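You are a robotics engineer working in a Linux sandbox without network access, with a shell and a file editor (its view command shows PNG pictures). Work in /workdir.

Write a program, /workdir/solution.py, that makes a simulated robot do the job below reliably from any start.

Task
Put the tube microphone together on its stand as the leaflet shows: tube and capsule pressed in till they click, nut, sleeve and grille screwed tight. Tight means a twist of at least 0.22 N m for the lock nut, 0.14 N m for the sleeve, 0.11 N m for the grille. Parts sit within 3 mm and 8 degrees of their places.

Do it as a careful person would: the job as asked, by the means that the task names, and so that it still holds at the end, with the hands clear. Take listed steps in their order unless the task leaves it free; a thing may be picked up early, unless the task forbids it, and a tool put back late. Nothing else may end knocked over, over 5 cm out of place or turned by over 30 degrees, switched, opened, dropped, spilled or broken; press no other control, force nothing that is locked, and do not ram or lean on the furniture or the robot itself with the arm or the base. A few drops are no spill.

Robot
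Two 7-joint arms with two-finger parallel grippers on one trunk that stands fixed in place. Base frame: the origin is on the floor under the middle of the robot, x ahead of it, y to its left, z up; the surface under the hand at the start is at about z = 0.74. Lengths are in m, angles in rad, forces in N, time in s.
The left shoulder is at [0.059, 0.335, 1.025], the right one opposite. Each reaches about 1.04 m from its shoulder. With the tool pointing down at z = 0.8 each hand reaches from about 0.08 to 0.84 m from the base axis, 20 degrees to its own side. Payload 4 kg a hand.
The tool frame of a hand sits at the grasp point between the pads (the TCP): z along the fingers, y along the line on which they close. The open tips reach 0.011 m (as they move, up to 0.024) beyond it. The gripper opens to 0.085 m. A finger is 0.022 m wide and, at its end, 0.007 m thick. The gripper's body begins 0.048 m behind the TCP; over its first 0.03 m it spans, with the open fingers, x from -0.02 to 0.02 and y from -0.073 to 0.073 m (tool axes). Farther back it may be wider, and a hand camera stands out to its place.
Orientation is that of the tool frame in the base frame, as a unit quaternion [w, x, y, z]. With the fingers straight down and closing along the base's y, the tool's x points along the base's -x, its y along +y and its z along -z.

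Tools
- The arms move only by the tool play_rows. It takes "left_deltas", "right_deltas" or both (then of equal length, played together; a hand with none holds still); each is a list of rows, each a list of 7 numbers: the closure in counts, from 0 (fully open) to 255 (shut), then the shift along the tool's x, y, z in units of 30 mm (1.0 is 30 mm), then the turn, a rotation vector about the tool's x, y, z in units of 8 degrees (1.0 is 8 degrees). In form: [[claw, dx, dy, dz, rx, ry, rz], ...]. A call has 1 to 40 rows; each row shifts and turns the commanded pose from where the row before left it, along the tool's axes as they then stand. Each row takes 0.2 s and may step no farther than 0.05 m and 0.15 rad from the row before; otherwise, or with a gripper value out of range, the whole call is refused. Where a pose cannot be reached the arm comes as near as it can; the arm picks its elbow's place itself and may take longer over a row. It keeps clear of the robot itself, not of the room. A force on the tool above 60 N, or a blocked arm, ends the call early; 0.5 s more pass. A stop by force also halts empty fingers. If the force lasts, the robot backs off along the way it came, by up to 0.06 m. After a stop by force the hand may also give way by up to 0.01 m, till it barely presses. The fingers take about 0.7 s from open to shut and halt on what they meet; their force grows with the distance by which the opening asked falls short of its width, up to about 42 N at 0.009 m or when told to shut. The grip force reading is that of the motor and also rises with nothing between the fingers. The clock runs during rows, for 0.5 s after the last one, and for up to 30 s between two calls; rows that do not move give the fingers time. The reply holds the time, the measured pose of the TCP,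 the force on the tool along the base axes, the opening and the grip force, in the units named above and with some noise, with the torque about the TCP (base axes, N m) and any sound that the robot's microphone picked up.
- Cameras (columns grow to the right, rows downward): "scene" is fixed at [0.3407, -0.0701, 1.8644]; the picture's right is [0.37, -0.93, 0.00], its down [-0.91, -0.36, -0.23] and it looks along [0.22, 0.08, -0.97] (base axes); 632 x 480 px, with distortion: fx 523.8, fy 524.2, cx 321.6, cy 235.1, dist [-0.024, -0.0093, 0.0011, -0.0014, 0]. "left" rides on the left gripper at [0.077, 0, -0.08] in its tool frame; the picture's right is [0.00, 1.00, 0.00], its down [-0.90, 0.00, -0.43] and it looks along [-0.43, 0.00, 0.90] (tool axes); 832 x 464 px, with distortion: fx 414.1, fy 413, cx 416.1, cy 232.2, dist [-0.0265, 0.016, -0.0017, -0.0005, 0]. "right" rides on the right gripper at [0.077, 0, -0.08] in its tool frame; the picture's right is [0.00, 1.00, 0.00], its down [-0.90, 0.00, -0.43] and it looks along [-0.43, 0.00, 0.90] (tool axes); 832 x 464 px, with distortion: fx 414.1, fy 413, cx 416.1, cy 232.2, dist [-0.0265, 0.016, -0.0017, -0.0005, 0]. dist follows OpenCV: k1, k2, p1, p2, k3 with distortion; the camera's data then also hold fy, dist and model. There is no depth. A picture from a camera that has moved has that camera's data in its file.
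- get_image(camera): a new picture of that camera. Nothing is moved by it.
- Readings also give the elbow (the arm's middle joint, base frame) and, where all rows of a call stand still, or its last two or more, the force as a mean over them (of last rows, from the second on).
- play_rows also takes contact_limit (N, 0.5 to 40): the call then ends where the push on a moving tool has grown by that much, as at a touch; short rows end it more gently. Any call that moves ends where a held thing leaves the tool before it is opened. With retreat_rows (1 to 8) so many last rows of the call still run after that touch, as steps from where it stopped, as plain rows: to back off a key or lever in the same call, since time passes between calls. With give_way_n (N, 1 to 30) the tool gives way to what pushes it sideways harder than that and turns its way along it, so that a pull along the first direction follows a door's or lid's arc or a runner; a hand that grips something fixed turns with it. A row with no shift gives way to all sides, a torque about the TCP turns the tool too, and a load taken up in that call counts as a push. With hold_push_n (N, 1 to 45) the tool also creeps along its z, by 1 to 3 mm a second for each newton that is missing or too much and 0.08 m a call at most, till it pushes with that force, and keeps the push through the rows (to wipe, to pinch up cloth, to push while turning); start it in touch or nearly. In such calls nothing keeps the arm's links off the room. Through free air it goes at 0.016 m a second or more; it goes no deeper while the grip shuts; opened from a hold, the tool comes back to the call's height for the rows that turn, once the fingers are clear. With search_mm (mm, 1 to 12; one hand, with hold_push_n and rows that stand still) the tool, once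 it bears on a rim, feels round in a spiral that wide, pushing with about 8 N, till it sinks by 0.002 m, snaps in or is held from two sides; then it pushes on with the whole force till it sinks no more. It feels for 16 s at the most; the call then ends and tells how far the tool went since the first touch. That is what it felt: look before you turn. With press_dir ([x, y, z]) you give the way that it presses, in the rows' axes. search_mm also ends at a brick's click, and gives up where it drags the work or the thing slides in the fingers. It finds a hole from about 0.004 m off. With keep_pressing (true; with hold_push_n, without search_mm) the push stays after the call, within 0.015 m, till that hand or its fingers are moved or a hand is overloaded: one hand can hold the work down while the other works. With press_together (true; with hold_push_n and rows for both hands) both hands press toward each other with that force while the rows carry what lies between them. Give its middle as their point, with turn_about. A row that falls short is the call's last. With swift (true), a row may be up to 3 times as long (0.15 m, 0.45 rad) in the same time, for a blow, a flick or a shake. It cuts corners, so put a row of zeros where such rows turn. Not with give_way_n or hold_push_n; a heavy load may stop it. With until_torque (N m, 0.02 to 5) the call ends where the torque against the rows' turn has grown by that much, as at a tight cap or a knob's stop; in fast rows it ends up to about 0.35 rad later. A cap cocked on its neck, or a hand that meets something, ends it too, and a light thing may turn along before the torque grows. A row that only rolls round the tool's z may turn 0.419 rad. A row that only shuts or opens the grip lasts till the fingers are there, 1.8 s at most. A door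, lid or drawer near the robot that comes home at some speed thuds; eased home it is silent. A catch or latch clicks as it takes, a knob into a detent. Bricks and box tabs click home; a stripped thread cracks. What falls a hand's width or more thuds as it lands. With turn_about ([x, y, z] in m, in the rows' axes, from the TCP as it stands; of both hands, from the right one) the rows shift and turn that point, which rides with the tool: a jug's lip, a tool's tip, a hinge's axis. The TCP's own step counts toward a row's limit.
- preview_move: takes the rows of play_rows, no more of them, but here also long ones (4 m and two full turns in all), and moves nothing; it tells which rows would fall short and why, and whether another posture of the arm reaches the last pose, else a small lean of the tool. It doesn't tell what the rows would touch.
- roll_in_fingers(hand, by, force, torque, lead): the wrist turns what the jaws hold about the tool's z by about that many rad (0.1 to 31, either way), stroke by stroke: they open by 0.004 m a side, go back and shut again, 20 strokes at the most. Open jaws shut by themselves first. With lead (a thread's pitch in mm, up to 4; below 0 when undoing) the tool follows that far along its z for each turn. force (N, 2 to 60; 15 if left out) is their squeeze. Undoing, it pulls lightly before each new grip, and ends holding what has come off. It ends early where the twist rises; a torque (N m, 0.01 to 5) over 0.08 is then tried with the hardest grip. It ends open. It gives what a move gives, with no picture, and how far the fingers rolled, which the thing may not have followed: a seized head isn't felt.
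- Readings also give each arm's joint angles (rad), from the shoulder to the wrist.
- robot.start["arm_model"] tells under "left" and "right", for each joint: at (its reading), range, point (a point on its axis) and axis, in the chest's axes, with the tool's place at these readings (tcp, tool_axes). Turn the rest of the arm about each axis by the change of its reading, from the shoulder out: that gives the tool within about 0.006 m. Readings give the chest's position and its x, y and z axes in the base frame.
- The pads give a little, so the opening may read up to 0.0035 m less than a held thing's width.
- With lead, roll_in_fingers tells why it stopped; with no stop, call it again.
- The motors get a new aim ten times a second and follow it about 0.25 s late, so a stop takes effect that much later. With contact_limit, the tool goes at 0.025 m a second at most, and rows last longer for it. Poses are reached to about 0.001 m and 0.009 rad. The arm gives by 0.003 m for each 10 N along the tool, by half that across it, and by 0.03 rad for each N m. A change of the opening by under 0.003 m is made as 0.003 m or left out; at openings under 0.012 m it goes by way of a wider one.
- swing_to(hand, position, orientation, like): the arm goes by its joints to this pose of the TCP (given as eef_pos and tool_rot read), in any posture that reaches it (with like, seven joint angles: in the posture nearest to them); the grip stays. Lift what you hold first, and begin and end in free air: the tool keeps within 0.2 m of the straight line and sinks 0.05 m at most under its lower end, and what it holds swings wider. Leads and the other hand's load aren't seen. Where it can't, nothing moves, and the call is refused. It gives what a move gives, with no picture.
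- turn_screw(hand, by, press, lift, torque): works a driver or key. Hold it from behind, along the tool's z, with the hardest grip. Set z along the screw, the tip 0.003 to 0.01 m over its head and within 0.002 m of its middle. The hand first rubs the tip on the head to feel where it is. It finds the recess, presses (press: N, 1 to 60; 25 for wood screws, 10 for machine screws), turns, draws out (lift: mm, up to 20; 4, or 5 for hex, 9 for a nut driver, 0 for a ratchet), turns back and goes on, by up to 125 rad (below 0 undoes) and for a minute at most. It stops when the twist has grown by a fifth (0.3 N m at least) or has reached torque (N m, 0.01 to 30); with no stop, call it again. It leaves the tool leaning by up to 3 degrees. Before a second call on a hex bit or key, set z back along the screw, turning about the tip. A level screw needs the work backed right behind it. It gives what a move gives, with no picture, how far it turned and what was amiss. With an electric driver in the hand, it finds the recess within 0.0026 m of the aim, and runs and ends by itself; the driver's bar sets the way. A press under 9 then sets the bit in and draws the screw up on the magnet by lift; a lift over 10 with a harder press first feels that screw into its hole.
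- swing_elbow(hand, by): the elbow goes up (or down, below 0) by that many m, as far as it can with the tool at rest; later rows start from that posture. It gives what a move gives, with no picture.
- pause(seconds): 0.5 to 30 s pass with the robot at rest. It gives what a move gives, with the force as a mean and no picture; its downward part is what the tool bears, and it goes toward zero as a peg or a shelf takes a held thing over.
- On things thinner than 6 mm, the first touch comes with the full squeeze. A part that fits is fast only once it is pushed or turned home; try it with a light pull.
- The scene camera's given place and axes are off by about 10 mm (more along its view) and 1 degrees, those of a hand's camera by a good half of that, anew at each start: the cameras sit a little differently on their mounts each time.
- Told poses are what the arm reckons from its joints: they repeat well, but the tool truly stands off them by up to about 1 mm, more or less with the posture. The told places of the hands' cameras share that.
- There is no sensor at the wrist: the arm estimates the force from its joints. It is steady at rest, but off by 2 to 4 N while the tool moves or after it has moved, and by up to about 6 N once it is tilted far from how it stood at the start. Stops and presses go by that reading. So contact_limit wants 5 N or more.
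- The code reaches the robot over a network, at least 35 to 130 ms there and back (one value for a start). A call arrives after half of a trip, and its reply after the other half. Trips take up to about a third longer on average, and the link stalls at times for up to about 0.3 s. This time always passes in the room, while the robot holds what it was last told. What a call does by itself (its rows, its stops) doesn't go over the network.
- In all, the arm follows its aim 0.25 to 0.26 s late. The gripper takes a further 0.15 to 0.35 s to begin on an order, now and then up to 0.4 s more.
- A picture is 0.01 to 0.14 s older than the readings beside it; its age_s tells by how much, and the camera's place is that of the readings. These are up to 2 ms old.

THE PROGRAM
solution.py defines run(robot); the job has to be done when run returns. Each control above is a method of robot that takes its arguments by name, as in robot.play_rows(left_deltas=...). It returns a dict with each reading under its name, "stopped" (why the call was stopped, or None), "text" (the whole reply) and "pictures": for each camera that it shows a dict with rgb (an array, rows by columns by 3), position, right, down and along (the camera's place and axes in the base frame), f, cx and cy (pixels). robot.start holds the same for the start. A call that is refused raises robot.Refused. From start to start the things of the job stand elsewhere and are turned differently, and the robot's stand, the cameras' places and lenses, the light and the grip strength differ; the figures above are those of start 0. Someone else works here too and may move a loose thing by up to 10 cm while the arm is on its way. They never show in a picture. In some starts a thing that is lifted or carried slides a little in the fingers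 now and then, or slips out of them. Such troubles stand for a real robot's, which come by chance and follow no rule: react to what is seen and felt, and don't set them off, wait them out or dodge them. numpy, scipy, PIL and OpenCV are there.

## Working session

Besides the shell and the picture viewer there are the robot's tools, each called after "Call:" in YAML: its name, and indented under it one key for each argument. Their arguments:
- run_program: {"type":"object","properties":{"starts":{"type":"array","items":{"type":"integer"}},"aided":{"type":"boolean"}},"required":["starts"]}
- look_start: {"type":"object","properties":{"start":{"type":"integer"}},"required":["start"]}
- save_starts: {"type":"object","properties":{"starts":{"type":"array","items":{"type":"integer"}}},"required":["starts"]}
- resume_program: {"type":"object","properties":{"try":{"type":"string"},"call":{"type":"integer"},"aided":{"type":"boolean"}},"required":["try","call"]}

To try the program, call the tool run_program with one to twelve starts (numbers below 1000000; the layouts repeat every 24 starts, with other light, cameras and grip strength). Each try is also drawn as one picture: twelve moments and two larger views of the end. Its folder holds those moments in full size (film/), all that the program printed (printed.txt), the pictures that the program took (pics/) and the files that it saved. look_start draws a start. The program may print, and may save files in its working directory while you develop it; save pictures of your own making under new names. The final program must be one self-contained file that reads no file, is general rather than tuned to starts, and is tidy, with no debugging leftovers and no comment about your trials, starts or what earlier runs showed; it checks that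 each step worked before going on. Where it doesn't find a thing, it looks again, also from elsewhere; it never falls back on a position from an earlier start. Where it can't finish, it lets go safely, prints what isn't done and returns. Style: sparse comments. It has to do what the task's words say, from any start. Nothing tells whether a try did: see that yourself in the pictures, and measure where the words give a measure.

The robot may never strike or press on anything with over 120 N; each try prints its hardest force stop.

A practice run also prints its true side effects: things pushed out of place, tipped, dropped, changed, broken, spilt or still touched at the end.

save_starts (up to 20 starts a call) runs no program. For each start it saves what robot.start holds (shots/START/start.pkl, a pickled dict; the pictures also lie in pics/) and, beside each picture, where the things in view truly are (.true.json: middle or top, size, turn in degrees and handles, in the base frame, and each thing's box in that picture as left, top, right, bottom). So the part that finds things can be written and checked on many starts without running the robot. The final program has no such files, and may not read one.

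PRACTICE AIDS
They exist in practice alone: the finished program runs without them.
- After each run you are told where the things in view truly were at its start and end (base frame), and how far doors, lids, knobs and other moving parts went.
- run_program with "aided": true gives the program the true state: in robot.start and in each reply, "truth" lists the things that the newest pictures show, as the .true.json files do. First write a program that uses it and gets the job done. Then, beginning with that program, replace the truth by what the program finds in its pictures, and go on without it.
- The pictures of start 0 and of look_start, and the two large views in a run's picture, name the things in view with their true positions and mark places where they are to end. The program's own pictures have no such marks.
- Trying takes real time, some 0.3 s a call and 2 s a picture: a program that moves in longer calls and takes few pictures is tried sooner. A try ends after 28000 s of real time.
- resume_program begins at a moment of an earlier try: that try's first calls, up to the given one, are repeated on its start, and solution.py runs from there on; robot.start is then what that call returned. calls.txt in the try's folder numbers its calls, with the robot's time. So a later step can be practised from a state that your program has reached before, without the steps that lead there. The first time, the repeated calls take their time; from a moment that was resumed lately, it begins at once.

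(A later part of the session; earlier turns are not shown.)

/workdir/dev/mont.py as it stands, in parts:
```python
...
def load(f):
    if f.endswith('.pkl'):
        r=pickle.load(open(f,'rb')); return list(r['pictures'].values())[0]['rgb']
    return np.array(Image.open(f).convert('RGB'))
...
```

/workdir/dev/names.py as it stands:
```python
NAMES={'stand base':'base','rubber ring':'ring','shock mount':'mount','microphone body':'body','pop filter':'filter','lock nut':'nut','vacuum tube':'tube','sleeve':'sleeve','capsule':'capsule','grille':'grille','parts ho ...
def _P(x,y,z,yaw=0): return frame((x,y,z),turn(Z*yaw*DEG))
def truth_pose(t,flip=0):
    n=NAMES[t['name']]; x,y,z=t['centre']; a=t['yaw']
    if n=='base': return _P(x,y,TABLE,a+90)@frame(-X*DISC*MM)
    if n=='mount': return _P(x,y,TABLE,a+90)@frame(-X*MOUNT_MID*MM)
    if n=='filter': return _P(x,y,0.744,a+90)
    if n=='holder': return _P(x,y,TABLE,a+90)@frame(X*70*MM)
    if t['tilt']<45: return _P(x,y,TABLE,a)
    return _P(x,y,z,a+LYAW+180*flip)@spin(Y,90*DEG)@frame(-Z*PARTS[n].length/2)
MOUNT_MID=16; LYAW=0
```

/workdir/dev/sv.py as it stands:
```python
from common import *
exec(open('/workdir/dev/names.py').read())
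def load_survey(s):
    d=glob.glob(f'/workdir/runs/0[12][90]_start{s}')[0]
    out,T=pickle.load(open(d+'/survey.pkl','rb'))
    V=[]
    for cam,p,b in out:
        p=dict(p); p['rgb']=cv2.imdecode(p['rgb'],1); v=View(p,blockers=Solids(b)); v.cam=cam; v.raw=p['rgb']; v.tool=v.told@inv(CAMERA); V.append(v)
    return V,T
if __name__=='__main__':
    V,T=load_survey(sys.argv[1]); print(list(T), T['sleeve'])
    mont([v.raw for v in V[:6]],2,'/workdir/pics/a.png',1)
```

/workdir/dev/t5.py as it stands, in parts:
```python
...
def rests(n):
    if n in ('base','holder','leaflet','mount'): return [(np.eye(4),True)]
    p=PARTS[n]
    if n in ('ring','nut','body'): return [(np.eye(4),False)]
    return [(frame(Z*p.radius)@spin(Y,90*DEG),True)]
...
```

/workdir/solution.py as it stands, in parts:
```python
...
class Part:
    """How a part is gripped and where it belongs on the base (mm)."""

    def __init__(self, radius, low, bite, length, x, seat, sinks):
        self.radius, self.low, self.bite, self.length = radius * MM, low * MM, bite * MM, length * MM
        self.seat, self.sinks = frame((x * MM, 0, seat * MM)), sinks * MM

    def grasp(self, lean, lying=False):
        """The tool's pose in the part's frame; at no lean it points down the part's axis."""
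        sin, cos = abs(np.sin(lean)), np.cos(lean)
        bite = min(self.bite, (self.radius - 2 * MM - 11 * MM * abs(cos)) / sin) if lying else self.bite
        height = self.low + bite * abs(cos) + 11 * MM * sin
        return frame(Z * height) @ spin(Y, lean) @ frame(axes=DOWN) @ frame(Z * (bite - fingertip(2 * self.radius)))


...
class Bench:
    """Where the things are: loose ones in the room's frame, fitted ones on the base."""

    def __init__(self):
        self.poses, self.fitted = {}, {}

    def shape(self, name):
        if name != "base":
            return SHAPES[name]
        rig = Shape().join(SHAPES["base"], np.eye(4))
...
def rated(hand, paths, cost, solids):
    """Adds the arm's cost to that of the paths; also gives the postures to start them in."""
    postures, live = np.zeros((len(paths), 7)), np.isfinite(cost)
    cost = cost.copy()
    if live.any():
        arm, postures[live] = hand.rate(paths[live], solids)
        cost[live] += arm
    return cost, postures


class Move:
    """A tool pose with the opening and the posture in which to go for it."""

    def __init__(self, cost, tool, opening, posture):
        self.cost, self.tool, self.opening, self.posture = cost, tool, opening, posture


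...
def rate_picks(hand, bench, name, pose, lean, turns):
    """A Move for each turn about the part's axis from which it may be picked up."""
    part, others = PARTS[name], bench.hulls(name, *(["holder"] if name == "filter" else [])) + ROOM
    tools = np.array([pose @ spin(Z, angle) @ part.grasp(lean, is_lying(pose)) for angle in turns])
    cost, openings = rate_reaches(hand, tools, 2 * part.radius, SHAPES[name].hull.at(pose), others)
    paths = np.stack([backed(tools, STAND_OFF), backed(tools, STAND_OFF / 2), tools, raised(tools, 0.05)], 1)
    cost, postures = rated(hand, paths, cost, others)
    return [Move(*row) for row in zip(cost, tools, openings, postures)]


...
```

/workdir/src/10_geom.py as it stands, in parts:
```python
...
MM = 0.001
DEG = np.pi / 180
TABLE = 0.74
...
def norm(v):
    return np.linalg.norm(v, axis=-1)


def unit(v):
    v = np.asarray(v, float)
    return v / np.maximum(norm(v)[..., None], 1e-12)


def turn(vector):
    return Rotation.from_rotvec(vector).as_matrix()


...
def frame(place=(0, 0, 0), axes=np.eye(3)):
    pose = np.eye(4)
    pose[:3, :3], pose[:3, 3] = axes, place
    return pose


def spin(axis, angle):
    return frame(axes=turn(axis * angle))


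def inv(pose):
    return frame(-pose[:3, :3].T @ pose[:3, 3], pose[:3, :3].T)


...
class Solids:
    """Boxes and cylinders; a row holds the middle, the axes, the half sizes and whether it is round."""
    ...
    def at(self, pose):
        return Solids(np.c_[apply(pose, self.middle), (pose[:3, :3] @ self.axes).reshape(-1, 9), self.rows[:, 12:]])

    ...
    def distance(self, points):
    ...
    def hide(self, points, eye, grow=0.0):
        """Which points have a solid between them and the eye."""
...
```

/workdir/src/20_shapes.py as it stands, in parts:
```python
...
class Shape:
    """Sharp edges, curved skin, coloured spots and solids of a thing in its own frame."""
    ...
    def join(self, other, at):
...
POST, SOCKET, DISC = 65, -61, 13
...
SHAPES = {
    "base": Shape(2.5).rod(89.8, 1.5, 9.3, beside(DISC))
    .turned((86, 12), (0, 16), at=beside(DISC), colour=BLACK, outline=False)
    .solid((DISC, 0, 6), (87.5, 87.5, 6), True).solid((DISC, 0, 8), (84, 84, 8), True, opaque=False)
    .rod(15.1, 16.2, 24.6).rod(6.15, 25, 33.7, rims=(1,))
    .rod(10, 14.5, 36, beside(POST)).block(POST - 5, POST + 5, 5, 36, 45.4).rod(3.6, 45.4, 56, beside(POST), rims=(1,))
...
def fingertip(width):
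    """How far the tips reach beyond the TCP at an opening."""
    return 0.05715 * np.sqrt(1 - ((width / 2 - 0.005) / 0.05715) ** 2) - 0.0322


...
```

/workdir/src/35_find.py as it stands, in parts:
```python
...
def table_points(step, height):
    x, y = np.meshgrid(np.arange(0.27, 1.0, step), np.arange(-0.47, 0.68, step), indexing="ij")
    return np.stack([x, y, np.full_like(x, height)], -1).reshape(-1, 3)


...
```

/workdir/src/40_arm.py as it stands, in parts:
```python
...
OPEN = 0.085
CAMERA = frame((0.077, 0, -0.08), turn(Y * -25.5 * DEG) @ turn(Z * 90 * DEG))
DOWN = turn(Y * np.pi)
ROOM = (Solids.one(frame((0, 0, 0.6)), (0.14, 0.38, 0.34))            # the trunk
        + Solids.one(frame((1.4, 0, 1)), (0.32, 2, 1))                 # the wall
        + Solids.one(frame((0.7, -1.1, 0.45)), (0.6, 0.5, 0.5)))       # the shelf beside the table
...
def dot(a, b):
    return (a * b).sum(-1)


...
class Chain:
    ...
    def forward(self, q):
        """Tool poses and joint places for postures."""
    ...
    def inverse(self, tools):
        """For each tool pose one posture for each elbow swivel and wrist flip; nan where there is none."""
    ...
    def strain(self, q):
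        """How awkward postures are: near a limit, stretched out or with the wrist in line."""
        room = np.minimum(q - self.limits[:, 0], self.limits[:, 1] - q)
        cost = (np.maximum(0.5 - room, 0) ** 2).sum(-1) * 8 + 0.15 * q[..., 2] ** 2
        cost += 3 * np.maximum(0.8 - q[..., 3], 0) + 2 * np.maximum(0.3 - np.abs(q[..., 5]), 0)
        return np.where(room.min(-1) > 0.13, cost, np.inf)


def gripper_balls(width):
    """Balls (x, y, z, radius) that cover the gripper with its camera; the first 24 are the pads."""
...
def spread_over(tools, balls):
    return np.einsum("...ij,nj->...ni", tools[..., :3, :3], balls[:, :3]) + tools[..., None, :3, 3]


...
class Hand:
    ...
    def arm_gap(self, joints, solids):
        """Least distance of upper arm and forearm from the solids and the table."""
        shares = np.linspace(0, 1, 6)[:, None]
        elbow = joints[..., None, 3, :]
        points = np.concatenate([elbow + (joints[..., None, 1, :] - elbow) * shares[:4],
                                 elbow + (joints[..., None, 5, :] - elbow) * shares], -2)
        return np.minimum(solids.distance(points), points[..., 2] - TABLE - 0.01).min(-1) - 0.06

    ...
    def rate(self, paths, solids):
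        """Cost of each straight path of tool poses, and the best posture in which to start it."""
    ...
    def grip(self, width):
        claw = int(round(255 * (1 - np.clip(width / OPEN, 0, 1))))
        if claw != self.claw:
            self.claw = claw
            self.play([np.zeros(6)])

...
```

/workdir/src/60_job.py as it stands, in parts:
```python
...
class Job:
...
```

```bash
cd /workdir && cp -r src /tmp/src_old && cat > src/50_plan.py <<'E'


# ---------------------------------------------------------------- the bench and what the hands can do on it

class Part:
    """How a part is gripped and where it belongs on the base (mm).

    lows: how high over its foot the pads may begin; bite: how far the tips pass its axis;
    sinks: how far it goes into or over the part below; proud: how high it may still stand once it is in.
    """

    def __init__(self, radius, length, lows, bite, x, seat, sinks, proud):
        self.radius, self.length, self.lows, self.bite = radius * MM, length * MM, np.array(lows) * MM, bite * MM
        self.seat, self.sinks, self.proud = frame((x * MM, 0, seat * MM)), sinks * MM, proud * MM
        self.middle = Z * self.length / 2
        self.lying = frame(Z * self.radius) @ spin(Y, -90 * DEG) @ frame(-self.middle)
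        self.flipped = frame(Z * self.length) @ spin(X, np.pi)

    def tool(self, lean, low, bite):
        """The tool's pose in the part's frame; at no lean it points down the part's axis."""
        height = low + bite * abs(np.cos(lean)) + 11 * MM * abs(np.sin(lean))
        return frame(Z * height) @ spin(Y, lean) @ frame(axes=DOWN) @ frame(Z * (bite - fingertip(2 * self.radius)))


PARTS = {
    "ring": Part(14, 10, [2], 8, 0, 26, 8, 4),
    "mount": Part(26.5, 25, [12.5], 8, 0, 36, 20, 3.5),
    "nut": Part(14, 18, [3], 9, POST, 48, 8, 10),
    "body": Part(23, 46, [24], 10, 0, 40, 21, 4),
    "tube": Part(10.5, 57, [22, 14, 28], 9, 0, 79.5, 7, 4),
    "sleeve": Part(23, 86, [38, 50, 22], 16, 0, 78, 57, 5.8),
    "capsule": Part(12, 29, [9.5], 9, 0, 158, 6, 3.7),
    "grille": Part(23, 58, [8, 17], 16, 0, 156, 31, 5.8),
    "filter": Part(6, 212, [80, 66], 12, SOCKET, 17, 22, 8),
}
KEYED = {"mount": (0,), "filter": (0, np.pi)}
STAND_OFF, RISE = 0.08, 0.04


class Bench:
    """Where the things are: loose ones in the room's frame, fitted ones on the base."""

    def __init__(self):
        self.poses, self.fitted, self.missing = {}, {}, set(SHAPES)

    def shape(self, name):
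        if name != "base":
            return SHAPES[name]
        rig = Shape().join(SHAPES["base"], np.eye(4))
        for part, seat in self.fitted.items():
            rig.join(SHAPES[part], seat)
        return rig

    def pose(self, name):
        return self.poses["base"] @ self.fitted[name] if name in self.fitted else self.poses[name]

    def seat(self, name):
        return self.poses["base"] @ PARTS[name].seat

    def names(self, without):
        return [name for name in [*self.poses, *self.fitted] if name not in without]

    def hulls(self, *without):
        return sum((SHAPES[name].hull.at(self.pose(name)) for name in self.names(without)), Solids())

    def screens(self, *without):
        without = {*without, *self.missing}
        without |= set(self.fitted) if "base" in without else set()
        return sum((SHAPES[name].solids.at(self.pose(name)) for name in self.names(without)), Solids())

    def free_spots(self, name, near):
        """A few roomy places on the table within easy reach."""
        points = table_points(0.03, TABLE)
        points = points[(np.abs(points[:, :2] - (0.5, 0.07)) < (0.15, 0.4)).all(1)]
        room = self.hulls(name).distance(points + 0.02 * Z) - PARTS[name].length / 2
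        worth, spots = np.minimum(room, 0.08) - 0.06 * norm(points - near), []
        for _ in range(3):
            spots.append(points[worth.argmax()])
            worth[norm(points - spots[-1]) < 0.1] = -1
        return spots


def stands(pose):
    return abs(pose[2, 2]) > 0.95


def level(pose):
    """The same pose turned about its axis so that, if it lies, its x axis points up."""
    if stands(pose):
        return pose
    side = unit(np.cross(pose[:3, 2], Z))
    return frame(pose[:3, 3], np.array([np.cross(side, pose[:3, 2]), side, pose[:3, 2]]).T)


def backed(tools, by):
    return tools @ frame(-Z * by)


def raised(tools, by):
    return frame(Z * by) @ tools


def spins(angles):
    return np.array([spin(Z, angle) for angle in angles])


def clearance(paths, width, solids, floor=TABLE):
    """For each path of tool poses, the least gap of the gripper to the solids; negative if it meets the floor."""
    balls = gripper_balls(width)
    points = spread_over(paths, balls)
    gap, live = np.full(len(paths), -1.0), (points[..., 2] - balls[:, 3]).min((1, 2)) > floor
    if live.any():
        margins = np.where(np.arange(len(balls)) < 24, 0, 2 * MM)
        gap[live] = (solids.distance(points[live]) - balls[:, 3] - margins).min((1, 2))
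    return gap


def crowding(gap):
    return np.where(gap > 0.5 * MM, 3 * np.maximum(1 - gap / (10 * MM), 0) ** 2, np.inf)


class Grasp:
    """A way to hold a part: the tool's pose in its frame, the width between the pads and how it is liked."""

    def __init__(self, tool, width, cost, key):
        self.tool, self.width, self.cost, self.key = tool, width, cost, key


class Move:
    """A tool pose with the opening and the posture in which to go for it."""

    def __init__(self, cost, tool, opening, posture):
        self.cost, self.tool, self.opening, self.posture = cost, tool, opening, posture


class Plan:
    def __init__(self, cost=np.inf, hand=None, grasp=None, pick=None, place=None):
        self.cost, self.hand, self.grasp, self.pick, self.place = cost, hand, grasp, pick, place


def cheapest(options):
    return min(options, key=lambda option: option.cost, default=Plan())


def side_grasps(name, pose):
    """Grasps on the round wall of a part as it rests."""
    part, grasps = PARTS[name], []
    flipped = stands(pose) and pose[2, 2] < 0
    if flipped:
        leans = (45, 60)
    elif stands(pose):
        leans = (75, 85, 60) if name == "filter" else (0, 10, 20, 35, 50, 70)
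    else:
        leans = (45, 60, 30, 90, 120, 135) if name in ("ring", "nut", "body") else (75, 90, 60, 45, 105, 120, 135)
    for lean, k, shallow in itertools.product({*leans, *(-a for a in leans)}, range(len(part.lows)), (0, 1)):
        sin, cos = abs(np.sin(lean * DEG)), abs(np.cos(lean * DEG))
        bite = 5.5 * MM if shallow else part.bite
        if (flipped or not stands(pose)) and not (name == "filter" and shallow):
            bite = min(bite, (part.radius - 2 * MM - 11 * MM * cos) / sin)
        if bite > 3 * MM and not (shallow and bite < 5 * MM):
            tool = part.tool(lean * DEG, part.lows[k], bite)
            cost = 0.8 * abs(abs(lean) - leans[0]) * DEG + 0.4 * k + 0.8 * shallow
            grasps.append(Grasp(part.flipped @ tool if flipped else tool, 2 * part.radius, cost, (lean, k)))
    return sorted(grasps, key=lambda grasp: grasp.cost)


def end_grasps(name, pose):
    """Grasps on both ends of a lying part, for one that lies too close beside something."""
    part = PARTS[name]
    if stands(pose) or part.length > OPEN - 0.015:
        return []
    depth = min(part.radius - 3 * MM, 9 * MM) - fingertip(part.length)
    return [Grasp(frame(part.middle) @ spin(Y, 90 * DEG) @ frame((0, aside * MM, 0), DOWN) @ spin(Z, side * 90 * DEG)
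                  @ frame(Z * depth), part.length, 1.5 + abs(aside) / 8, ("ends", side))
            for aside, side in itertools.product((0, 3.5, -3.5, 7, -7), (1, -1))]


def rated(hand, paths, cost, solids):
    """Adds the arm's cost to that of the paths; also gives the postures to start them in."""
    postures, live = np.zeros((len(paths), 7)), np.isfinite(cost)
    cost = cost.copy()
    if live.any():
        arm, postures[live] = hand.rate(paths[live], solids)
        cost[live] += arm
    return cost, postures


def rate_reaches(tools, local, name, width, others, gaps):
    """Rates tool poses as places to shut or open the fingers on a part, coming or going along the tool's z."""
    sweeps, own = (np.stack([backed(poses, by) for by in (0, 0.012, 0.03, 0.055, STAND_OFF)], 1) for poses in (tools, local))
    shut = crowding(clearance(np.stack([raised(tools, by) for by in (0, 0.025, 0.05)], 1), width, others) + 2 * MM)
    live = np.isfinite(shut)
    openings = np.minimum(width + np.array(gaps) * MM, OPEN)
    costs = np.full((len(gaps), len(tools)), np.inf)
    for k, opening in enumerate(openings if live.any() else ()):
        gap = np.minimum(clearance(sweeps[live], opening, others),
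                         clearance(own[live], opening, SHAPES[name].hull, -np.inf) + 3 * MM)
        costs[k, live] = crowding(gap) + 0.5 * (1 - gaps[k] / max(gaps)) ** 2
    return np.maximum(costs.min(0), shut), openings[costs.argmin(0)]


def rate_picks(hand, bench, name, grasp, turns):
    """A Move for each turn about the part's axis from which it may be picked up."""
    pose, others = level(bench.poses[name]), bench.hulls(name) + ROOM
    local = spins(turns) @ grasp.tool
    tools = pose @ local
    cost, openings = rate_reaches(tools, local, name, grasp.width, others, (24, 14, 8))
    cost += 0 if stands(pose) else 2.5 * np.abs(dot(tools[:, :3, 2], pose[:3, 1]))
    paths = np.stack([backed(tools, STAND_OFF), backed(tools, STAND_OFF / 2), tools, raised(tools, 0.05)], 1)
    cost, postures = rated(hand, paths, cost, others)
    return [Move(*row) for row in zip(cost, tools, openings, postures)]


def rate_places(hand, bench, name, grasp, targets, turns, rise):
    """A Move for each target and each turn about the part's axis with which it may be lowered there."""
    others = bench.hulls(name) + ROOM
    local = np.tile(spins(turns) @ grasp.tool, (len(targets), 1, 1))
    tools = np.repeat(targets, len(turns), 0) @ local
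    cost, openings = rate_reaches(tools, local, name, grasp.width, others, (14, 8))
    paths = np.stack([raised(tools, rise), raised(tools, rise / 2), tools, backed(tools, 0.05)], 1)
    live = np.isfinite(cost)
    cost[live] += crowding(clearance(paths[live, :2], grasp.width, others) + 4 * MM)
    cost, postures = rated(hand, paths, cost, others)
    return [Move(*row) for row in zip(cost, tools, openings, postures)]


ROUND = np.arange(24) * 15 * DEG


def plan_transfer(hands, bench, name, shunned):
    """The best way to bring a part from where it rests to its seat."""
    best, turns = Plan(), np.arange(144) * 2.5 * DEG if name == "filter" else ROUND
    for grasp, hand in itertools.product(side_grasps(name, bench.poses[name]), hands):
        cost = grasp.cost + 1.5 * shunned.count((hand.side, grasp.key))
        if cost + 0.7 > best.cost:
            continue
        picks = rate_picks(hand, bench, name, grasp, turns)
        if cost + cheapest(picks).cost >= best.cost:
            continue
        places = rate_places(hand, bench, name, grasp, [bench.seat(name)], turns, PARTS[name].sinks + RISE)
        if name in KEYED:
            pairs = [(pick, places[(k + round(angle / turns[1])) % len(turns)])
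                     for k, pick in enumerate(picks) for angle in KEYED[name]]
        else:
            pairs = [(cheapest(picks), cheapest(places))]
        best = cheapest([best] + [Plan(cost + a.cost + b.cost, hand, grasp, a, b) for a, b in pairs])
    return best


def rate_lays(hand, bench, name, grasp, upright, near):
    """The best Move that lays or stands a held part on a free spot of the table."""
    rest = np.eye(4) if upright else PARTS[name].lying
    targets = [frame(spot) @ turned @ rest for spot in bench.free_spots(name, near) for turned in spins(ROUND[::3])]
    return cheapest(rate_places(hand, bench, name, grasp, np.array(targets), (0, np.pi), 0.05))


def plan_shift(hands, bench, name, shunned):
    """The best way to take a part out of an awkward place and put it down where it is easy to grip."""
    pose, best = bench.poses[name], Plan()
    upright = stands(pose) and pose[2, 2] > 0
    grasps = [] if upright and name == "filter" else side_grasps(name, pose) + end_grasps(name, pose)
    plans = [Plan(0.3 * grasp.cost + 1.5 * shunned.count((hand.side, grasp.key)), hand, grasp,
                  cheapest(rate_picks(hand, bench, name, grasp, ROUND))) for grasp in grasps for hand in hands]
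    for plan in sorted(plans, key=lambda plan: plan.cost + plan.pick.cost):
        if plan.cost + plan.pick.cost + 0.5 >= best.cost:
            break
        plan.place = rate_lays(plan.hand, bench, name, plan.grasp, upright, pose[:3, 3])
        plan.cost += plan.pick.cost + plan.place.cost
        best = cheapest([best, plan])
    return best


def plan_strokes(hands, bench, name, low, bite):
    """How to turn a part on its seat clockwise: the plan's pick is where a stroke begins, its place how far it goes."""
    part, others, step = PARTS[name], bench.hulls(name) + ROOM, 10 * DEG
    best = Plan()
    for lean, hand in itertools.product((0, 8, -8, 16, -16, 25, -25, 35, -35, 50, -50), hands):
        if 0.8 + 0.03 * abs(lean) > best.cost:
            break
        local = spins(-np.arange(36) * step) @ part.tool(lean * DEG, low, bite)
        tools = bench.seat(name) @ local
        crowd, _ = rate_reaches(tools, local, name, 2 * part.radius, others, (12,))
        q = hand.chain.inverse(np.stack([tools, raised(tools, 0.01), backed(tools, 0.05)], 1))
        cost = hand.chain.strain(q).max(1) + crowd[:, None]
        q, live = q[:, 0], np.isfinite(cost)
        cost[live] += np.where(hand.arm_gap(hand.chain.forward(q[live])[1], others) > 0.03, 0, np.inf)
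        smooth = np.nan_to_num(np.abs(np.roll(q, -1, 0) - q), nan=9).max(2) < 0.45
        worst = cost
        for count in range(1, 29 if lean == 0 else 15):
            worst = np.maximum(np.where(np.roll(smooth, 1 - count, 0), worst, np.inf), np.roll(cost, -count, 0))
            k, branch = np.unravel_index(worst.argmin(), worst.shape)
            total = worst[k, branch] + 3 / (count * step) + 0.03 * abs(lean)
            if total < best.cost:
                start = Move(total, tools[k], 2 * part.radius + 0.012, q[k, branch])
                best = Plan(total, hand, Grasp(local[k], 2 * part.radius, 0, lean), start, count * step)
    return best


def rate_looks(hand, bench, point, distance, tilts, without):
    """Moves that point the hand's camera at a point."""
    tools = []
    for tilt, way in [(t * DEG, w) for t in tilts for w in (ROUND[::2] if t else [0])]:
        tipped = turn(np.array([np.cos(way), np.sin(way), 0]) * tilt)
        tools += [frame(point, tipped @ turn(Z * roll) @ DOWN) @ frame(-Z * distance) @ inv(CAMERA) for roll in ROUND[::2]]
    tools, solids = np.array(tools), bench.hulls() + ROOM
    cost = crowding(clearance(tools[:, None], OPEN, solids, TABLE + 0.055) / 3 - 5 * MM)
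    screens = bench.screens(*without)
    around = point + 0.015 * np.array([X, Y, -X, -Y, Z])
    cost += [2 * screens.hide(around, (tool @ CAMERA)[:3, 3]).mean() if np.isfinite(c) else 0 for tool, c in zip(tools, cost)]
    cost, postures = rated(hand, tools[:, None], cost, solids)
    return [Move(c, tool, OPEN, q) for c, tool, q in zip(cost, tools, postures) if np.isfinite(c)]
E
cat > dev/t7.py <<'E'
from sv import *
class Mock:
    class Refused(Exception): pass
def mock(s):
    r=Mock(); r.start=pickle.load(open(f'/workdir/shots/{s%24}/start.pkl','rb')); return r
GR={'nut':(3*MM,9*MM),'sleeve':(60*MM,10*MM),'grille':(20*MM,10*MM)}
if __name__=='__main__':
  for s in map(int,sys.argv[1:]):
    job=Job(mock(s)); B=job.bench; B.poses=pickle.load(open(f'found_{s}.pkl','rb')); B.missing=set(); line=f'{s} L{s%24}'; t0=time.time()
    for n in PARTS:
        plan=plan_transfer(job.hands,B,n,[])
        if plan.cost>2.3:
            line+=f' | {n[:4]} {plan.cost:.1f}'+(f' {plan.hand.side[0]}{plan.grasp.key} ({plan.pick.cost:.1f}+{plan.place.cost:.1f})' if np.isfinite(plan.cost) else '')
            if plan.cost>3:
                p=plan_shift(job.hands,B,n,[]); line+=f' shift {p.cost:.1f}'+(f' {p.hand.side[0]}{p.grasp.key} ({p.pick.cost:.1f}+{p.place.cost:.1f})' if np.isfinite(p.cost) else '')
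        B.poses.pop(n); B.fitted[n]=PARTS[n].seat
        if n in GR:
            p=plan_strokes(job.hands,B,n,*GR[n]); line+=f' [{n[:3]} {p.cost:.1f} {p.hand.side[0]}{p.grasp.key} {p.place:.1f}]'
    print(line,f'{time.time()-t0:.0f}s',flush=True)
E
cd dev; export OMP_NUM_THREADS=1; python3 t7.py 100 102 104 106 108 110 112 114 116 118 120 122 > /tmp/a.txt 2>&1 & python3 t7.py 101 103 105 107 109 111 113 115 117 119 121 123 > /tmp/b.txt 2>&1; wait; cat /tmp/a.txt /tmp/b.txt
```

```text
100 L4 [nut 1.4 l0 4.9] | tube 2.3 l(75, 1) (1.6+0.3) [sle 0.7 l0 4.9] | gril 2.5 l(105, 0) (0.6+1.5) [gri 0.8 l0 4.9] 9s
102 L6 [nut 3.0 l25 1.7] [sle 2.1 l25 2.3] | caps inf shift 1.6 r(105, 0) (1.2+0.3) [gri 2.3 l25 1.9] 8s
104 L8 [nut 1.4 l0 4.9] [sle 0.7 l0 4.9] [gri 0.8 l0 4.9] | filt 2.7 l(75, 0) (1.7+1.0) 17s
106 L10 [nut 1.8 l0 4.9] | tube 2.9 r(-90, 2) (0.5+1.4) [sle 0.7 l0 4.9] [gri 0.8 l0 4.9] 9s
108 L12 [nut 2.7 l16 2.1] | slee inf shift 2.9 r(-105, 0) (2.2+0.3) [sle 1.2 l0 4.9] [gri 1.8 l0 4.9] 10s
110 L14 [nut 1.4 l0 4.9] | tube 2.4 r(75, 2) (1.3+0.3) [sle 0.7 l0 4.9] | caps inf shift inf | gril 2.4 r(-75, 0) (1.0+0.6) [gri 0.8 l0 4.9] 10s
112 L16 [nut 1.4 l0 4.9] | tube 6.1 r(90, 1) (3.7+1.0) shift 4.4 r(90, 1) (3.7+0.3) [sle 0.7 l0 4.9] [gri 0.8 l0 4.9] 11s
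114 L18 [nut 1.4 l0 4.9] [sle 0.7 l0 4.9] [gri 0.8 l0 4.9] 4s
116 L20 [nut 1.4 l0 4.9] [sle 0.7 l0 4.9] | caps inf shift 2.1 r('ends', 1) (1.2+0.3) [gri 0.8 l0 4.9] 6s
118 L22 [nut 2.8 l25 1.9] | tube 2.6 l(60, 0) (2.1+0.3) [sle 1.9 l16 2.1] [gri 2.2 l16 2.1] 7s
120 L0 [nut 1.9 r0 4.9] | tube 2.8 r(75, 1) (2.0+0.4) [sle 2.1 l16 1.9] [gri 2.3 l25 2.3] 9s
122 L2 [nut 1.4 l0 4.9] | slee 2.8 r(-90, 0) (0.8+1.0) [sle 0.7 l0 4.9] [gri 0.8 l0 4.9] 12s
101 L5 [nut 1.4 l0 4.9] [sle 2.0 l16 2.1] [gri 2.2 l25 2.1] | filt 6.3 r(75, 0) (2.1+3.4) shift inf 12s
103 L7 [nut 1.4 l0 4.9] | tube inf shift 1.5 r('ends', 1) (0.6+0.3) [sle 0.7 l0 4.9] [gri 0.8 l0 4.9] 7s
105 L9 [nut 1.4 l0 4.9] [sle 0.7 l0 4.9] [gri 0.8 l0 4.9] 11s
107 L11 [nut 1.4 l0 4.9] [sle 0.7 l0 4.9] | caps 2.8 r(-75, 0) (1.8+0.9) [gri 0.8 l0 4.9] 9s
109 L13 [nut 2.6 l25 2.3] [sle 1.1 l0 4.9] [gri 1.7 l0 4.9] 8s
111 L15 [nut 1.4 l0 4.9] [sle 0.7 l0 4.9] [gri 0.8 l0 4.9] 5s
113 L17 [nut 1.4 l0 4.9] | slee 2.4 l(90, 0) (1.4+0.8) [sle 0.7 l0 4.9] [gri 0.8 l0 4.9] 16s
115 L19 [nut 1.4 l0 4.9] [sle 0.7 l0 4.9] [gri 0.8 l0 4.9] 6s
117 L21 [nut 1.4 l0 4.9] [sle 0.7 l0 4.9] | gril 2.4 r(-90, 0) (1.6+0.7) [gri 0.8 l0 4.9] 12s
119 L23 [nut 2.4 l16 2.4] | tube 4.2 l(90, 1) (1.8+1.0) shift 2.3 l(-90, 1) (1.6+0.3) [sle 0.7 l0 4.9] [gri 1.2 l0 4.9] 8s
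121 L1 [nut 1.4 l0 4.9] [sle 1.8 l0 4.9] | caps 4.9 r(-90, 0) (2.7+1.2) shift 1.2 r('ends', -1) (0.3+0.3) [gri 2.1 l25 2.3] | filt 2.6 r(-60, 0) (1.3+1.1) 15s
123 L3 [nut 2.2 l0 4.9] [sle 0.7 l0 4.9] [gri 1.1 l0 4.9] 8s
```

```bash
cd /workdir && ls src dev && wc -l src/*.py && cat src/10_geom.py src/20_shapes.py
```

```text
dev:
ba0.py
ba1.py
base0.py
build.py
common.py
dims.py
exp1.py
exp2.py
exp3.py
exp4.py
exp5.py
exp6.py
exp7.py
fitdims.py
found_100.pkl
found_101.pkl
found_102.pkl
found_103.pkl
found_104.pkl
found_105.pkl
found_106.pkl
found_107.pkl
found_108.pkl
found_109.pkl
found_110.pkl
found_111.pkl
found_112.pkl
found_113.pkl
found_114.pkl
found_115.pkl
found_116.pkl
found_117.pkl
found_118.pkl
found_119.pkl
found_120.pkl
found_121.pkl
found_122.pkl
found_123.pkl
kin0.py
mont.py
names.py
ov.py
prof.py
rect.py
seeds.py
sub.py
sv.py
sv_truth.pkl
t1.py
t2.py
t3.py
t4.py
t5.py
t6.py
t7.py
t8.py
t9.py
t_cal.py
t_ik.py
t_truth.py
truth.py
wrap.py

src:
10_geom.py
20_shapes.py
30_vision.py
35_find.py
40_arm.py
50_plan.py
60_job.py
  128 src/10_geom.py
  162 src/20_shapes.py
  229 src/30_vision.py
   97 src/35_find.py
  351 src/40_arm.py
  311 src/50_plan.py
  137 src/60_job.py
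 1415 total
"""Puts the tube microphone together on its stand, in the order of the leaflet."""
import copy
import itertools

import cv2
import numpy as np
from scipy.spatial.transform import Rotation

MM = 0.001
DEG = np.pi / 180
TABLE = 0.74
HANDS = ("left", "right")
X, Y, Z = np.eye(3)


class Trouble(Exception):
    """A step did not go as planned."""


# ---------------------------------------------------------------- geometry

def norm(v):
    return np.linalg.norm(v, axis=-1)


def unit(v):
    v = np.asarray(v, float)
    return v / np.maximum(norm(v)[..., None], 1e-12)


def turn(vector):
    return Rotation.from_rotvec(vector).as_matrix()


def turn_of(matrix):
    return Rotation.from_matrix(matrix).as_rotvec()


def frame(place=(0, 0, 0), axes=np.eye(3)):
    pose = np.eye(4)
    pose[:3, :3], pose[:3, 3] = axes, place
    return pose


def spin(axis, angle):
    return frame(axes=turn(axis * angle))


def inv(pose):
    return frame(-pose[:3, :3].T @ pose[:3, 3], pose[:3, :3].T)


def apply(pose, points):
    return np.asarray(points) @ pose[:3, :3].T + pose[:3, 3]


def shifted(pose, by):
    return frame(pose[:3, 3] + by, pose[:3, :3])


def apart(a, b):
    """Distance and angle between two poses."""
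    return norm(a[:3, 3] - b[:3, 3]), norm(turn_of(a[:3, :3].T @ b[:3, :3]))


def nudge(step):
    return frame(step[:3], turn(step[3:]))


def part_way(a, b, share):
    change = inv(a) @ b
    return a @ nudge(share * np.r_[change[:3, 3], turn_of(change[:3, :3])])


def heading(v):
    return np.arctan2(v[1], v[0])


class Solids:
    """Boxes and cylinders; a row holds the middle, the axes, the half sizes and whether it is round."""

    def __init__(self, rows=()):
        self.rows = np.reshape(rows, (-1, 16))
        self.middle, self.half = self.rows[:, :3], self.rows[:, 12:15]
        self.axes, self.round = self.rows[:, 3:12].reshape(-1, 3, 3), self.rows[:, 15] > 0

    @staticmethod
    def one(pose, half, is_round=False):
        return Solids(np.r_[pose[:3, 3], pose[:3, :3].ravel(), half, is_round])

    def __add__(self, other):
        return Solids(np.vstack([self.rows, other.rows]))

    def at(self, pose):
        return Solids(np.c_[apply(pose, self.middle), (pose[:3, :3] @ self.axes).reshape(-1, 9), self.rows[:, 12:]])

    def local(self, points):
        return (points[None] - self.middle[:, None]) @ self.axes

    def distance(self, points):
        flat = points.reshape(-1, 3)
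        best = np.full(len(flat), 1.0)
        for middle, axes, half, is_round in zip(self.middle, self.axes, self.half, self.round):
            q = np.abs((flat - middle) @ axes)
            if is_round:
                q[:, 0], q[:, 1] = np.hypot(q[:, 0], q[:, 1]), -1
            q -= half
            out = np.maximum(q, 0)
            deep = np.minimum(np.maximum(np.maximum(q[:, 0], q[:, 1]), q[:, 2]), 0)
            best = np.minimum(best, np.sqrt(np.einsum("ij,ij->i", out, out)) + deep)
        return best.reshape(points.shape[:-1])

    def hide(self, points, eye, grow=0.0):
        """Which points have a solid between them and the eye."""
        if not len(self.rows) or not len(points):
            return np.zeros(len(points), bool)
        start = self.local(points)
        way = self.local(eye[None]) - start + 1e-12
        half = np.maximum(self.half + grow, 1e-5)[:, None]
        t0, t1 = (-half - start) / way, (half - start) / way
        enter, leave = np.minimum(t0, t1).max(2), np.maximum(t0, t1).min(2)
        a, b = (way[..., :2] ** 2).sum(2), (way * start)[..., :2].sum(2)
        root = b * b - a * ((start[..., :2] ** 2).sum(2) - half[..., 0] ** 2)
        width = np.sqrt(np.maximum(root, 0))
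        enter = np.where(self.round[:, None], np.maximum(enter, (-b - width) / a), enter)
        leave = np.where(self.round[:, None], np.minimum(leave, (-b + width) / a), leave)
        return (np.maximum(enter, 0) < np.minimum(leave, 1)).any(0)


# ---------------------------------------------------------------- shapes of the things (sizes in mm)

class Shape:
    """Sharp edges, curved skin, coloured spots and solids of a thing in its own frame."""

    def __init__(self, step=2.0):
        self.step = step
        self.edges, self.skin, self.spots = np.zeros((0, 6)), np.zeros((0, 6)), np.zeros((0, 7))
        self.solids, self.hull = Solids(), Solids()

    def _add(self, name, points, ways, at, *extra):
        rows = np.c_[apply(at, points.reshape(-1, 3) * MM), ways.reshape(-1, 3) @ at[:3, :3].T]
        rows = np.c_[rows, np.tile(extra, (len(rows), 1))]
        setattr(self, name, np.vstack([getattr(self, name), rows]))
        return self

    def join(self, other, at):
        for name in ("edges", "skin", "spots"):
            rows = getattr(other, name)
            rows = np.c_[apply(at, rows[:, :3]), rows[:, 3:6] @ at[:3, :3].T, rows[:, 6:]]
            setattr(self, name, np.vstack([getattr(self, name), rows]))
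        self.solids += other.solids.at(at)
        self.hull += other.hull.at(at)
        return self

    def _along(self, a, b, step=None):
        a, b = np.array(a, float), np.array(b, float)
        count = max(1, round(norm(b - a) / (step or self.step)))
        return a + (np.arange(count)[:, None] + 0.5) / count * (b - a)

    def _round(self, count):
        angle = np.arange(count) * 2 * np.pi / count
        return np.c_[np.cos(angle), np.sin(angle), np.zeros(count)]

    def solid(self, middle, half, is_round=False, at=np.eye(4), opaque=True):
        piece = Solids.one(at @ frame(np.array(middle) * MM), np.array(half) * MM, is_round)
        self.hull += piece
        if opaque:
            self.solids += piece
        return self

    def circle(self, r, z, at=np.eye(4)):
        out = self._round(max(12, round(2 * np.pi * r / self.step)))
        return self._add("edges", out * r + Z * z, np.cross(Z, out), at)

    def line(self, *corners, at=np.eye(4)):
        for a, b in zip(corners, corners[1:]):
            points = self._along(a, b)
            self._add("edges", points, np.tile(unit(np.subtract(b, a)), (len(points), 1)), at)
        return self

    def rectangle(self, x0, x1, y, z, at=np.eye(4)):
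        return self.line((x0, -y, z), (x1, -y, z), (x1, y, z), (x0, y, z), (x0, -y, z), at=at)

    def turned(self, *profile, at=np.eye(4), colour=None, outline=True):
        """The surface swept by a profile of (r, z) points that runs with the outside to its right."""
        for a, b in zip(profile, profile[1:]):
            dr, dz = unit(np.subtract(b, a))
            for r, z in self._along(a, b) if outline and abs(dz) > 0.05 else ():
                out = self._round(60)
                self._add("skin", out * r + Z * z, out * dz - Z * dr, at)
            for r, z in self._along(a, b, 2 * self.step) if colour is not None else ():
                out = self._round(max(4, round(np.pi * r / self.step)))
                self._add("spots", out * r + Z * z, out * dz - Z * dr, at, colour)
        return self

    def rod(self, r, z0, z1, at=np.eye(4), colour=None, rims=(0, 1), opaque=True):
        for k in rims:
            self.circle(r, (z0, z1)[k], at)
        self.turned((r, z0), (r, z1), at=at, colour=colour)
        return self.solid((0, 0, (z0 + z1) / 2), (r, r, (z1 - z0) / 2), True, at, opaque)

    def face(self, r0, r1, z, colour, at=np.eye(4)):
        """A flat ring; it faces up where r0 > r1."""
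        return self.turned((r0, z), (r1, z), at=at, colour=colour)

    def block(self, x0, x1, y, z0, z1, at=np.eye(4), colour=None):
        self.rectangle(x0, x1, y, z0, at).rectangle(x0, x1, y, z1, at)
        for a, b in itertools.product((x0, x1), (-y, y)):
            self.line((a, b, z0), (a, b, z1), at=at)
        if colour is not None:
            for a in self._along([x0], [x1], 2 * self.step)[:, 0]:
                points = self._along((a, -y, z1), (a, y, z1), 2 * self.step)
                self._add("spots", points, np.tile(Z, (len(points), 1)), at, colour)
        return self.solid(((x0 + x1) / 2, 0, (z0 + z1) / 2), ((x1 - x0) / 2, y, (z1 - z0) / 2), at=at)

    def bend(self, r, z, radius, first, last, at=np.eye(4), colour=None):
        """A rounded rim: an arc about (r, z), swept round the axis."""
        angle = np.linspace(first, last, round((last - first) / 9) + 1) * DEG
        count = max(24, round(2 * np.pi * (r + radius) / self.step))
        out = self._round(count)
        for k, a in enumerate(angle):
            normal = (out * np.cos(a) + Z * np.sin(a)) @ turn(Z * k * 2.4)
            self._add("skin", (out * r + Z * z) @ turn(Z * k * 2.4) + normal * radius, normal, at)
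        profile = np.c_[r + radius * np.cos(angle), z + radius * np.sin(angle)][::5]
        return self.turned(*profile, at=at, colour=colour, outline=False)


def beside(x):
    return frame((x * MM, 0, 0))


BLACK, GREY, BRASS, TEAL, RED, WOOD, PALE, BARE = range(8)
POST, SOCKET, DISC = 65, -61, 13
SCREEN = frame((0, 0, 0.1657), turn(Y * 90 * DEG))
BOARD = spin(Y, -63 * DEG)

SHAPES = {
    "base": Shape(2.5).rod(89.8, 1.5, 9.3, beside(DISC))
    .turned((86, 12), (0, 16), at=beside(DISC), colour=BLACK, outline=False)
    .solid((DISC, 0, 6), (87.5, 87.5, 6), True).solid((DISC, 0, 8), (84, 84, 8), True, opaque=False)
    .rod(15.1, 16.2, 24.6).rod(6.15, 25, 33.7, rims=(1,))
    .rod(10, 14.5, 36, beside(POST)).block(POST - 5, POST + 5, 5, 36, 45.4).rod(3.6, 45.4, 56, beside(POST), rims=(1,))
    .block(SOCKET - 7.7, SOCKET + 7.7, 11.7, 15.3, 39).rectangle(SOCKET - 3.6, SOCKET + 3.6, 6.7, 39),
    "ring": Shape(1.5).rod(14.35, 0.4, 8.9, colour=RED).circle(7.4, 9.8).circle(7.4, 0.2)
    .face(14, 7.4, 10, RED).face(7.4, 14, 0, RED).solid((0, 0, 5), (13, 13, 5), True),
    "mount": Shape().rod(26.8, 0, 25.2, colour=BLACK).circle(25.2, 25.2).face(26, 0, 25.2, BLACK).face(0, 26, 0, BLACK)
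    .bend(41.8, 2.7, 2.8, -180, 180, colour=BLACK).solid((0, 0, 4.5), (45, 45, 4.5), True, opaque=False)
    .block(POST - 12.7, POST + 12.7, 12.8, 0, 11.5, colour=BLACK).rectangle(POST - 5.9, POST + 5.9, 5.9, 11.5)
    .rectangle(POST - 5.9, POST + 5.9, 5.9, 0).block(41, POST - 12.7, 6.7, 0, 11.5),
    "nut": Shape(1.5).rod(13.9, 0.5, 16, rims=(0,)).circle(13.05, 17.7).face(12, 0, 17.7, PALE)
    .solid((0, 0, 16.5), (13, 13, 1.2), True),
    "body": Shape().rod(23.05, 1.55, 29.45).rod(23.05, 29.45, 33.1, colour=BLACK, rims=(1,))
    .rod(23.05, 33.1, 35.55, rims=(1,)).rod(19.6, 37.2, 43.5, colour=BRASS, rims=(0,)).circle(18.15, 45.5)
    .circle(6.85, 45.5).face(18, 7, 46, BRASS).solid((0, 0, 22.7), (17.5, 17.5, 22.7), True),
    "tube": Shape(1.2).rod(5.2, 0, 14, rims=(), opaque=False).rod(10.45, 9, 43.2, rims=(0,), opaque=False)
    .rod(6.05, 14.6, 38.6, colour=GREY, rims=()).rod(8.9, 14.15, 15.1, rims=()).rod(8.9, 38.15, 39.1, rims=())
    .circle(8.9, 14.65).circle(8.9, 38.6).turned((10, 44.8), (7.9, 51.7), colour=GREY).circle(10, 44.8).circle(7.9, 51.7)
    .solid((0, 0, 45.8), (9.4, 9.4, 1), True).solid((0, 0, 48.2), (7.9, 7.9, 3.5), True)
    .solid((0, 0, 51), (7, 7, 6), True, opaque=False),
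    "sleeve": Shape().rod(22.95, 0.1, 76.95, colour=TEAL).circle(20.3, 0).rod(19.8, 78.2, 84.2, colour=BRASS, rims=(0,))
    .circle(18.2, 86).circle(4.85, 86).face(18, 5, 86, BRASS).solid((0, 0, 82), (17.5, 17.5, 4), True),
    "capsule": Shape(1.2).rod(3.7, 0.5, 6, rims=(0,)).rod(11.95, 7.95, 19.65, colour=BRASS)
    .rod(11.95, 19.65, 22.4, rims=(1,)).rod(11.95, 22.4, 27.6, colour=BRASS, rims=(1,)).circle(10.9, 29).circle(9.77, 29)
    .face(4, 11, 6, BRASS).face(11, 0, 29, BRASS).solid((0, 0, 17.5), (10.6, 10.6, 11.5), True),
    "grille": Shape().rod(23, 0.1, 12.2).circle(20.3, 0.1).rod(22.7, 12.2, 39.7, colour=GREY, rims=())
    .bend(4.5, 39.7, 18.2, 0, 90, colour=GREY).solid((0, 0, 46), (17, 17, 7), True)
    .solid((0, 0, 50), (14, 14, 8), True, opaque=False),
    "filter": Shape(3).block(-3, 3, 6.1, 0, 41).rod(6.2, 41, 120, colour=BLACK, rims=(0,))
    .bend(42.9, 0, 4.1, -180, 180, SCREEN).face(40, 0, 0, BLACK, SCREEN).face(0, 40, 0, BLACK, SCREEN)
    .solid((0, 0, 0), (44, 44, 1), True, SCREEN).solid((0, 0, 0), (47, 47, 4), True, SCREEN, opaque=False),
    "holder": Shape(4).block(-175, 35, 35, 0, 24, colour=WOOD).circle(6.8, 24, beside(-148))
    .circle(4.7, 24, beside(-85)),
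    "leaflet": Shape(8).block(0, 297, 210, -4, 0, BOARD, PALE).solid((148.5, 0, -86), (148.5, 210, 86), at=BOARD),
}


def fingertip(width):
    """How far the tips reach beyond the TCP at an opening."""
    return 0.05715 * np.sqrt(1 - ((width / 2 - 0.005) / 0.05715) ** 2) - 0.0322


def pads(width):
    """The edges of the finger pads in the tool frame."""
    shape, tip = Shape(1.5), fingertip(width) / MM
    for side in (1, -1):
        inner, outer, root = side * (width / MM / 2 + 0.3), side * (width / MM / 2 + 6.7), tip - 37.5
        shape.line((11, outer, tip - 16), (11, outer, tip - 5)).line((11, inner, root), (11, outer, root))
        shape.line((-11, inner, root + 3), (-11, inner, tip - 5)).line((-6, inner, tip), (6, inner, tip))
    return shape
```

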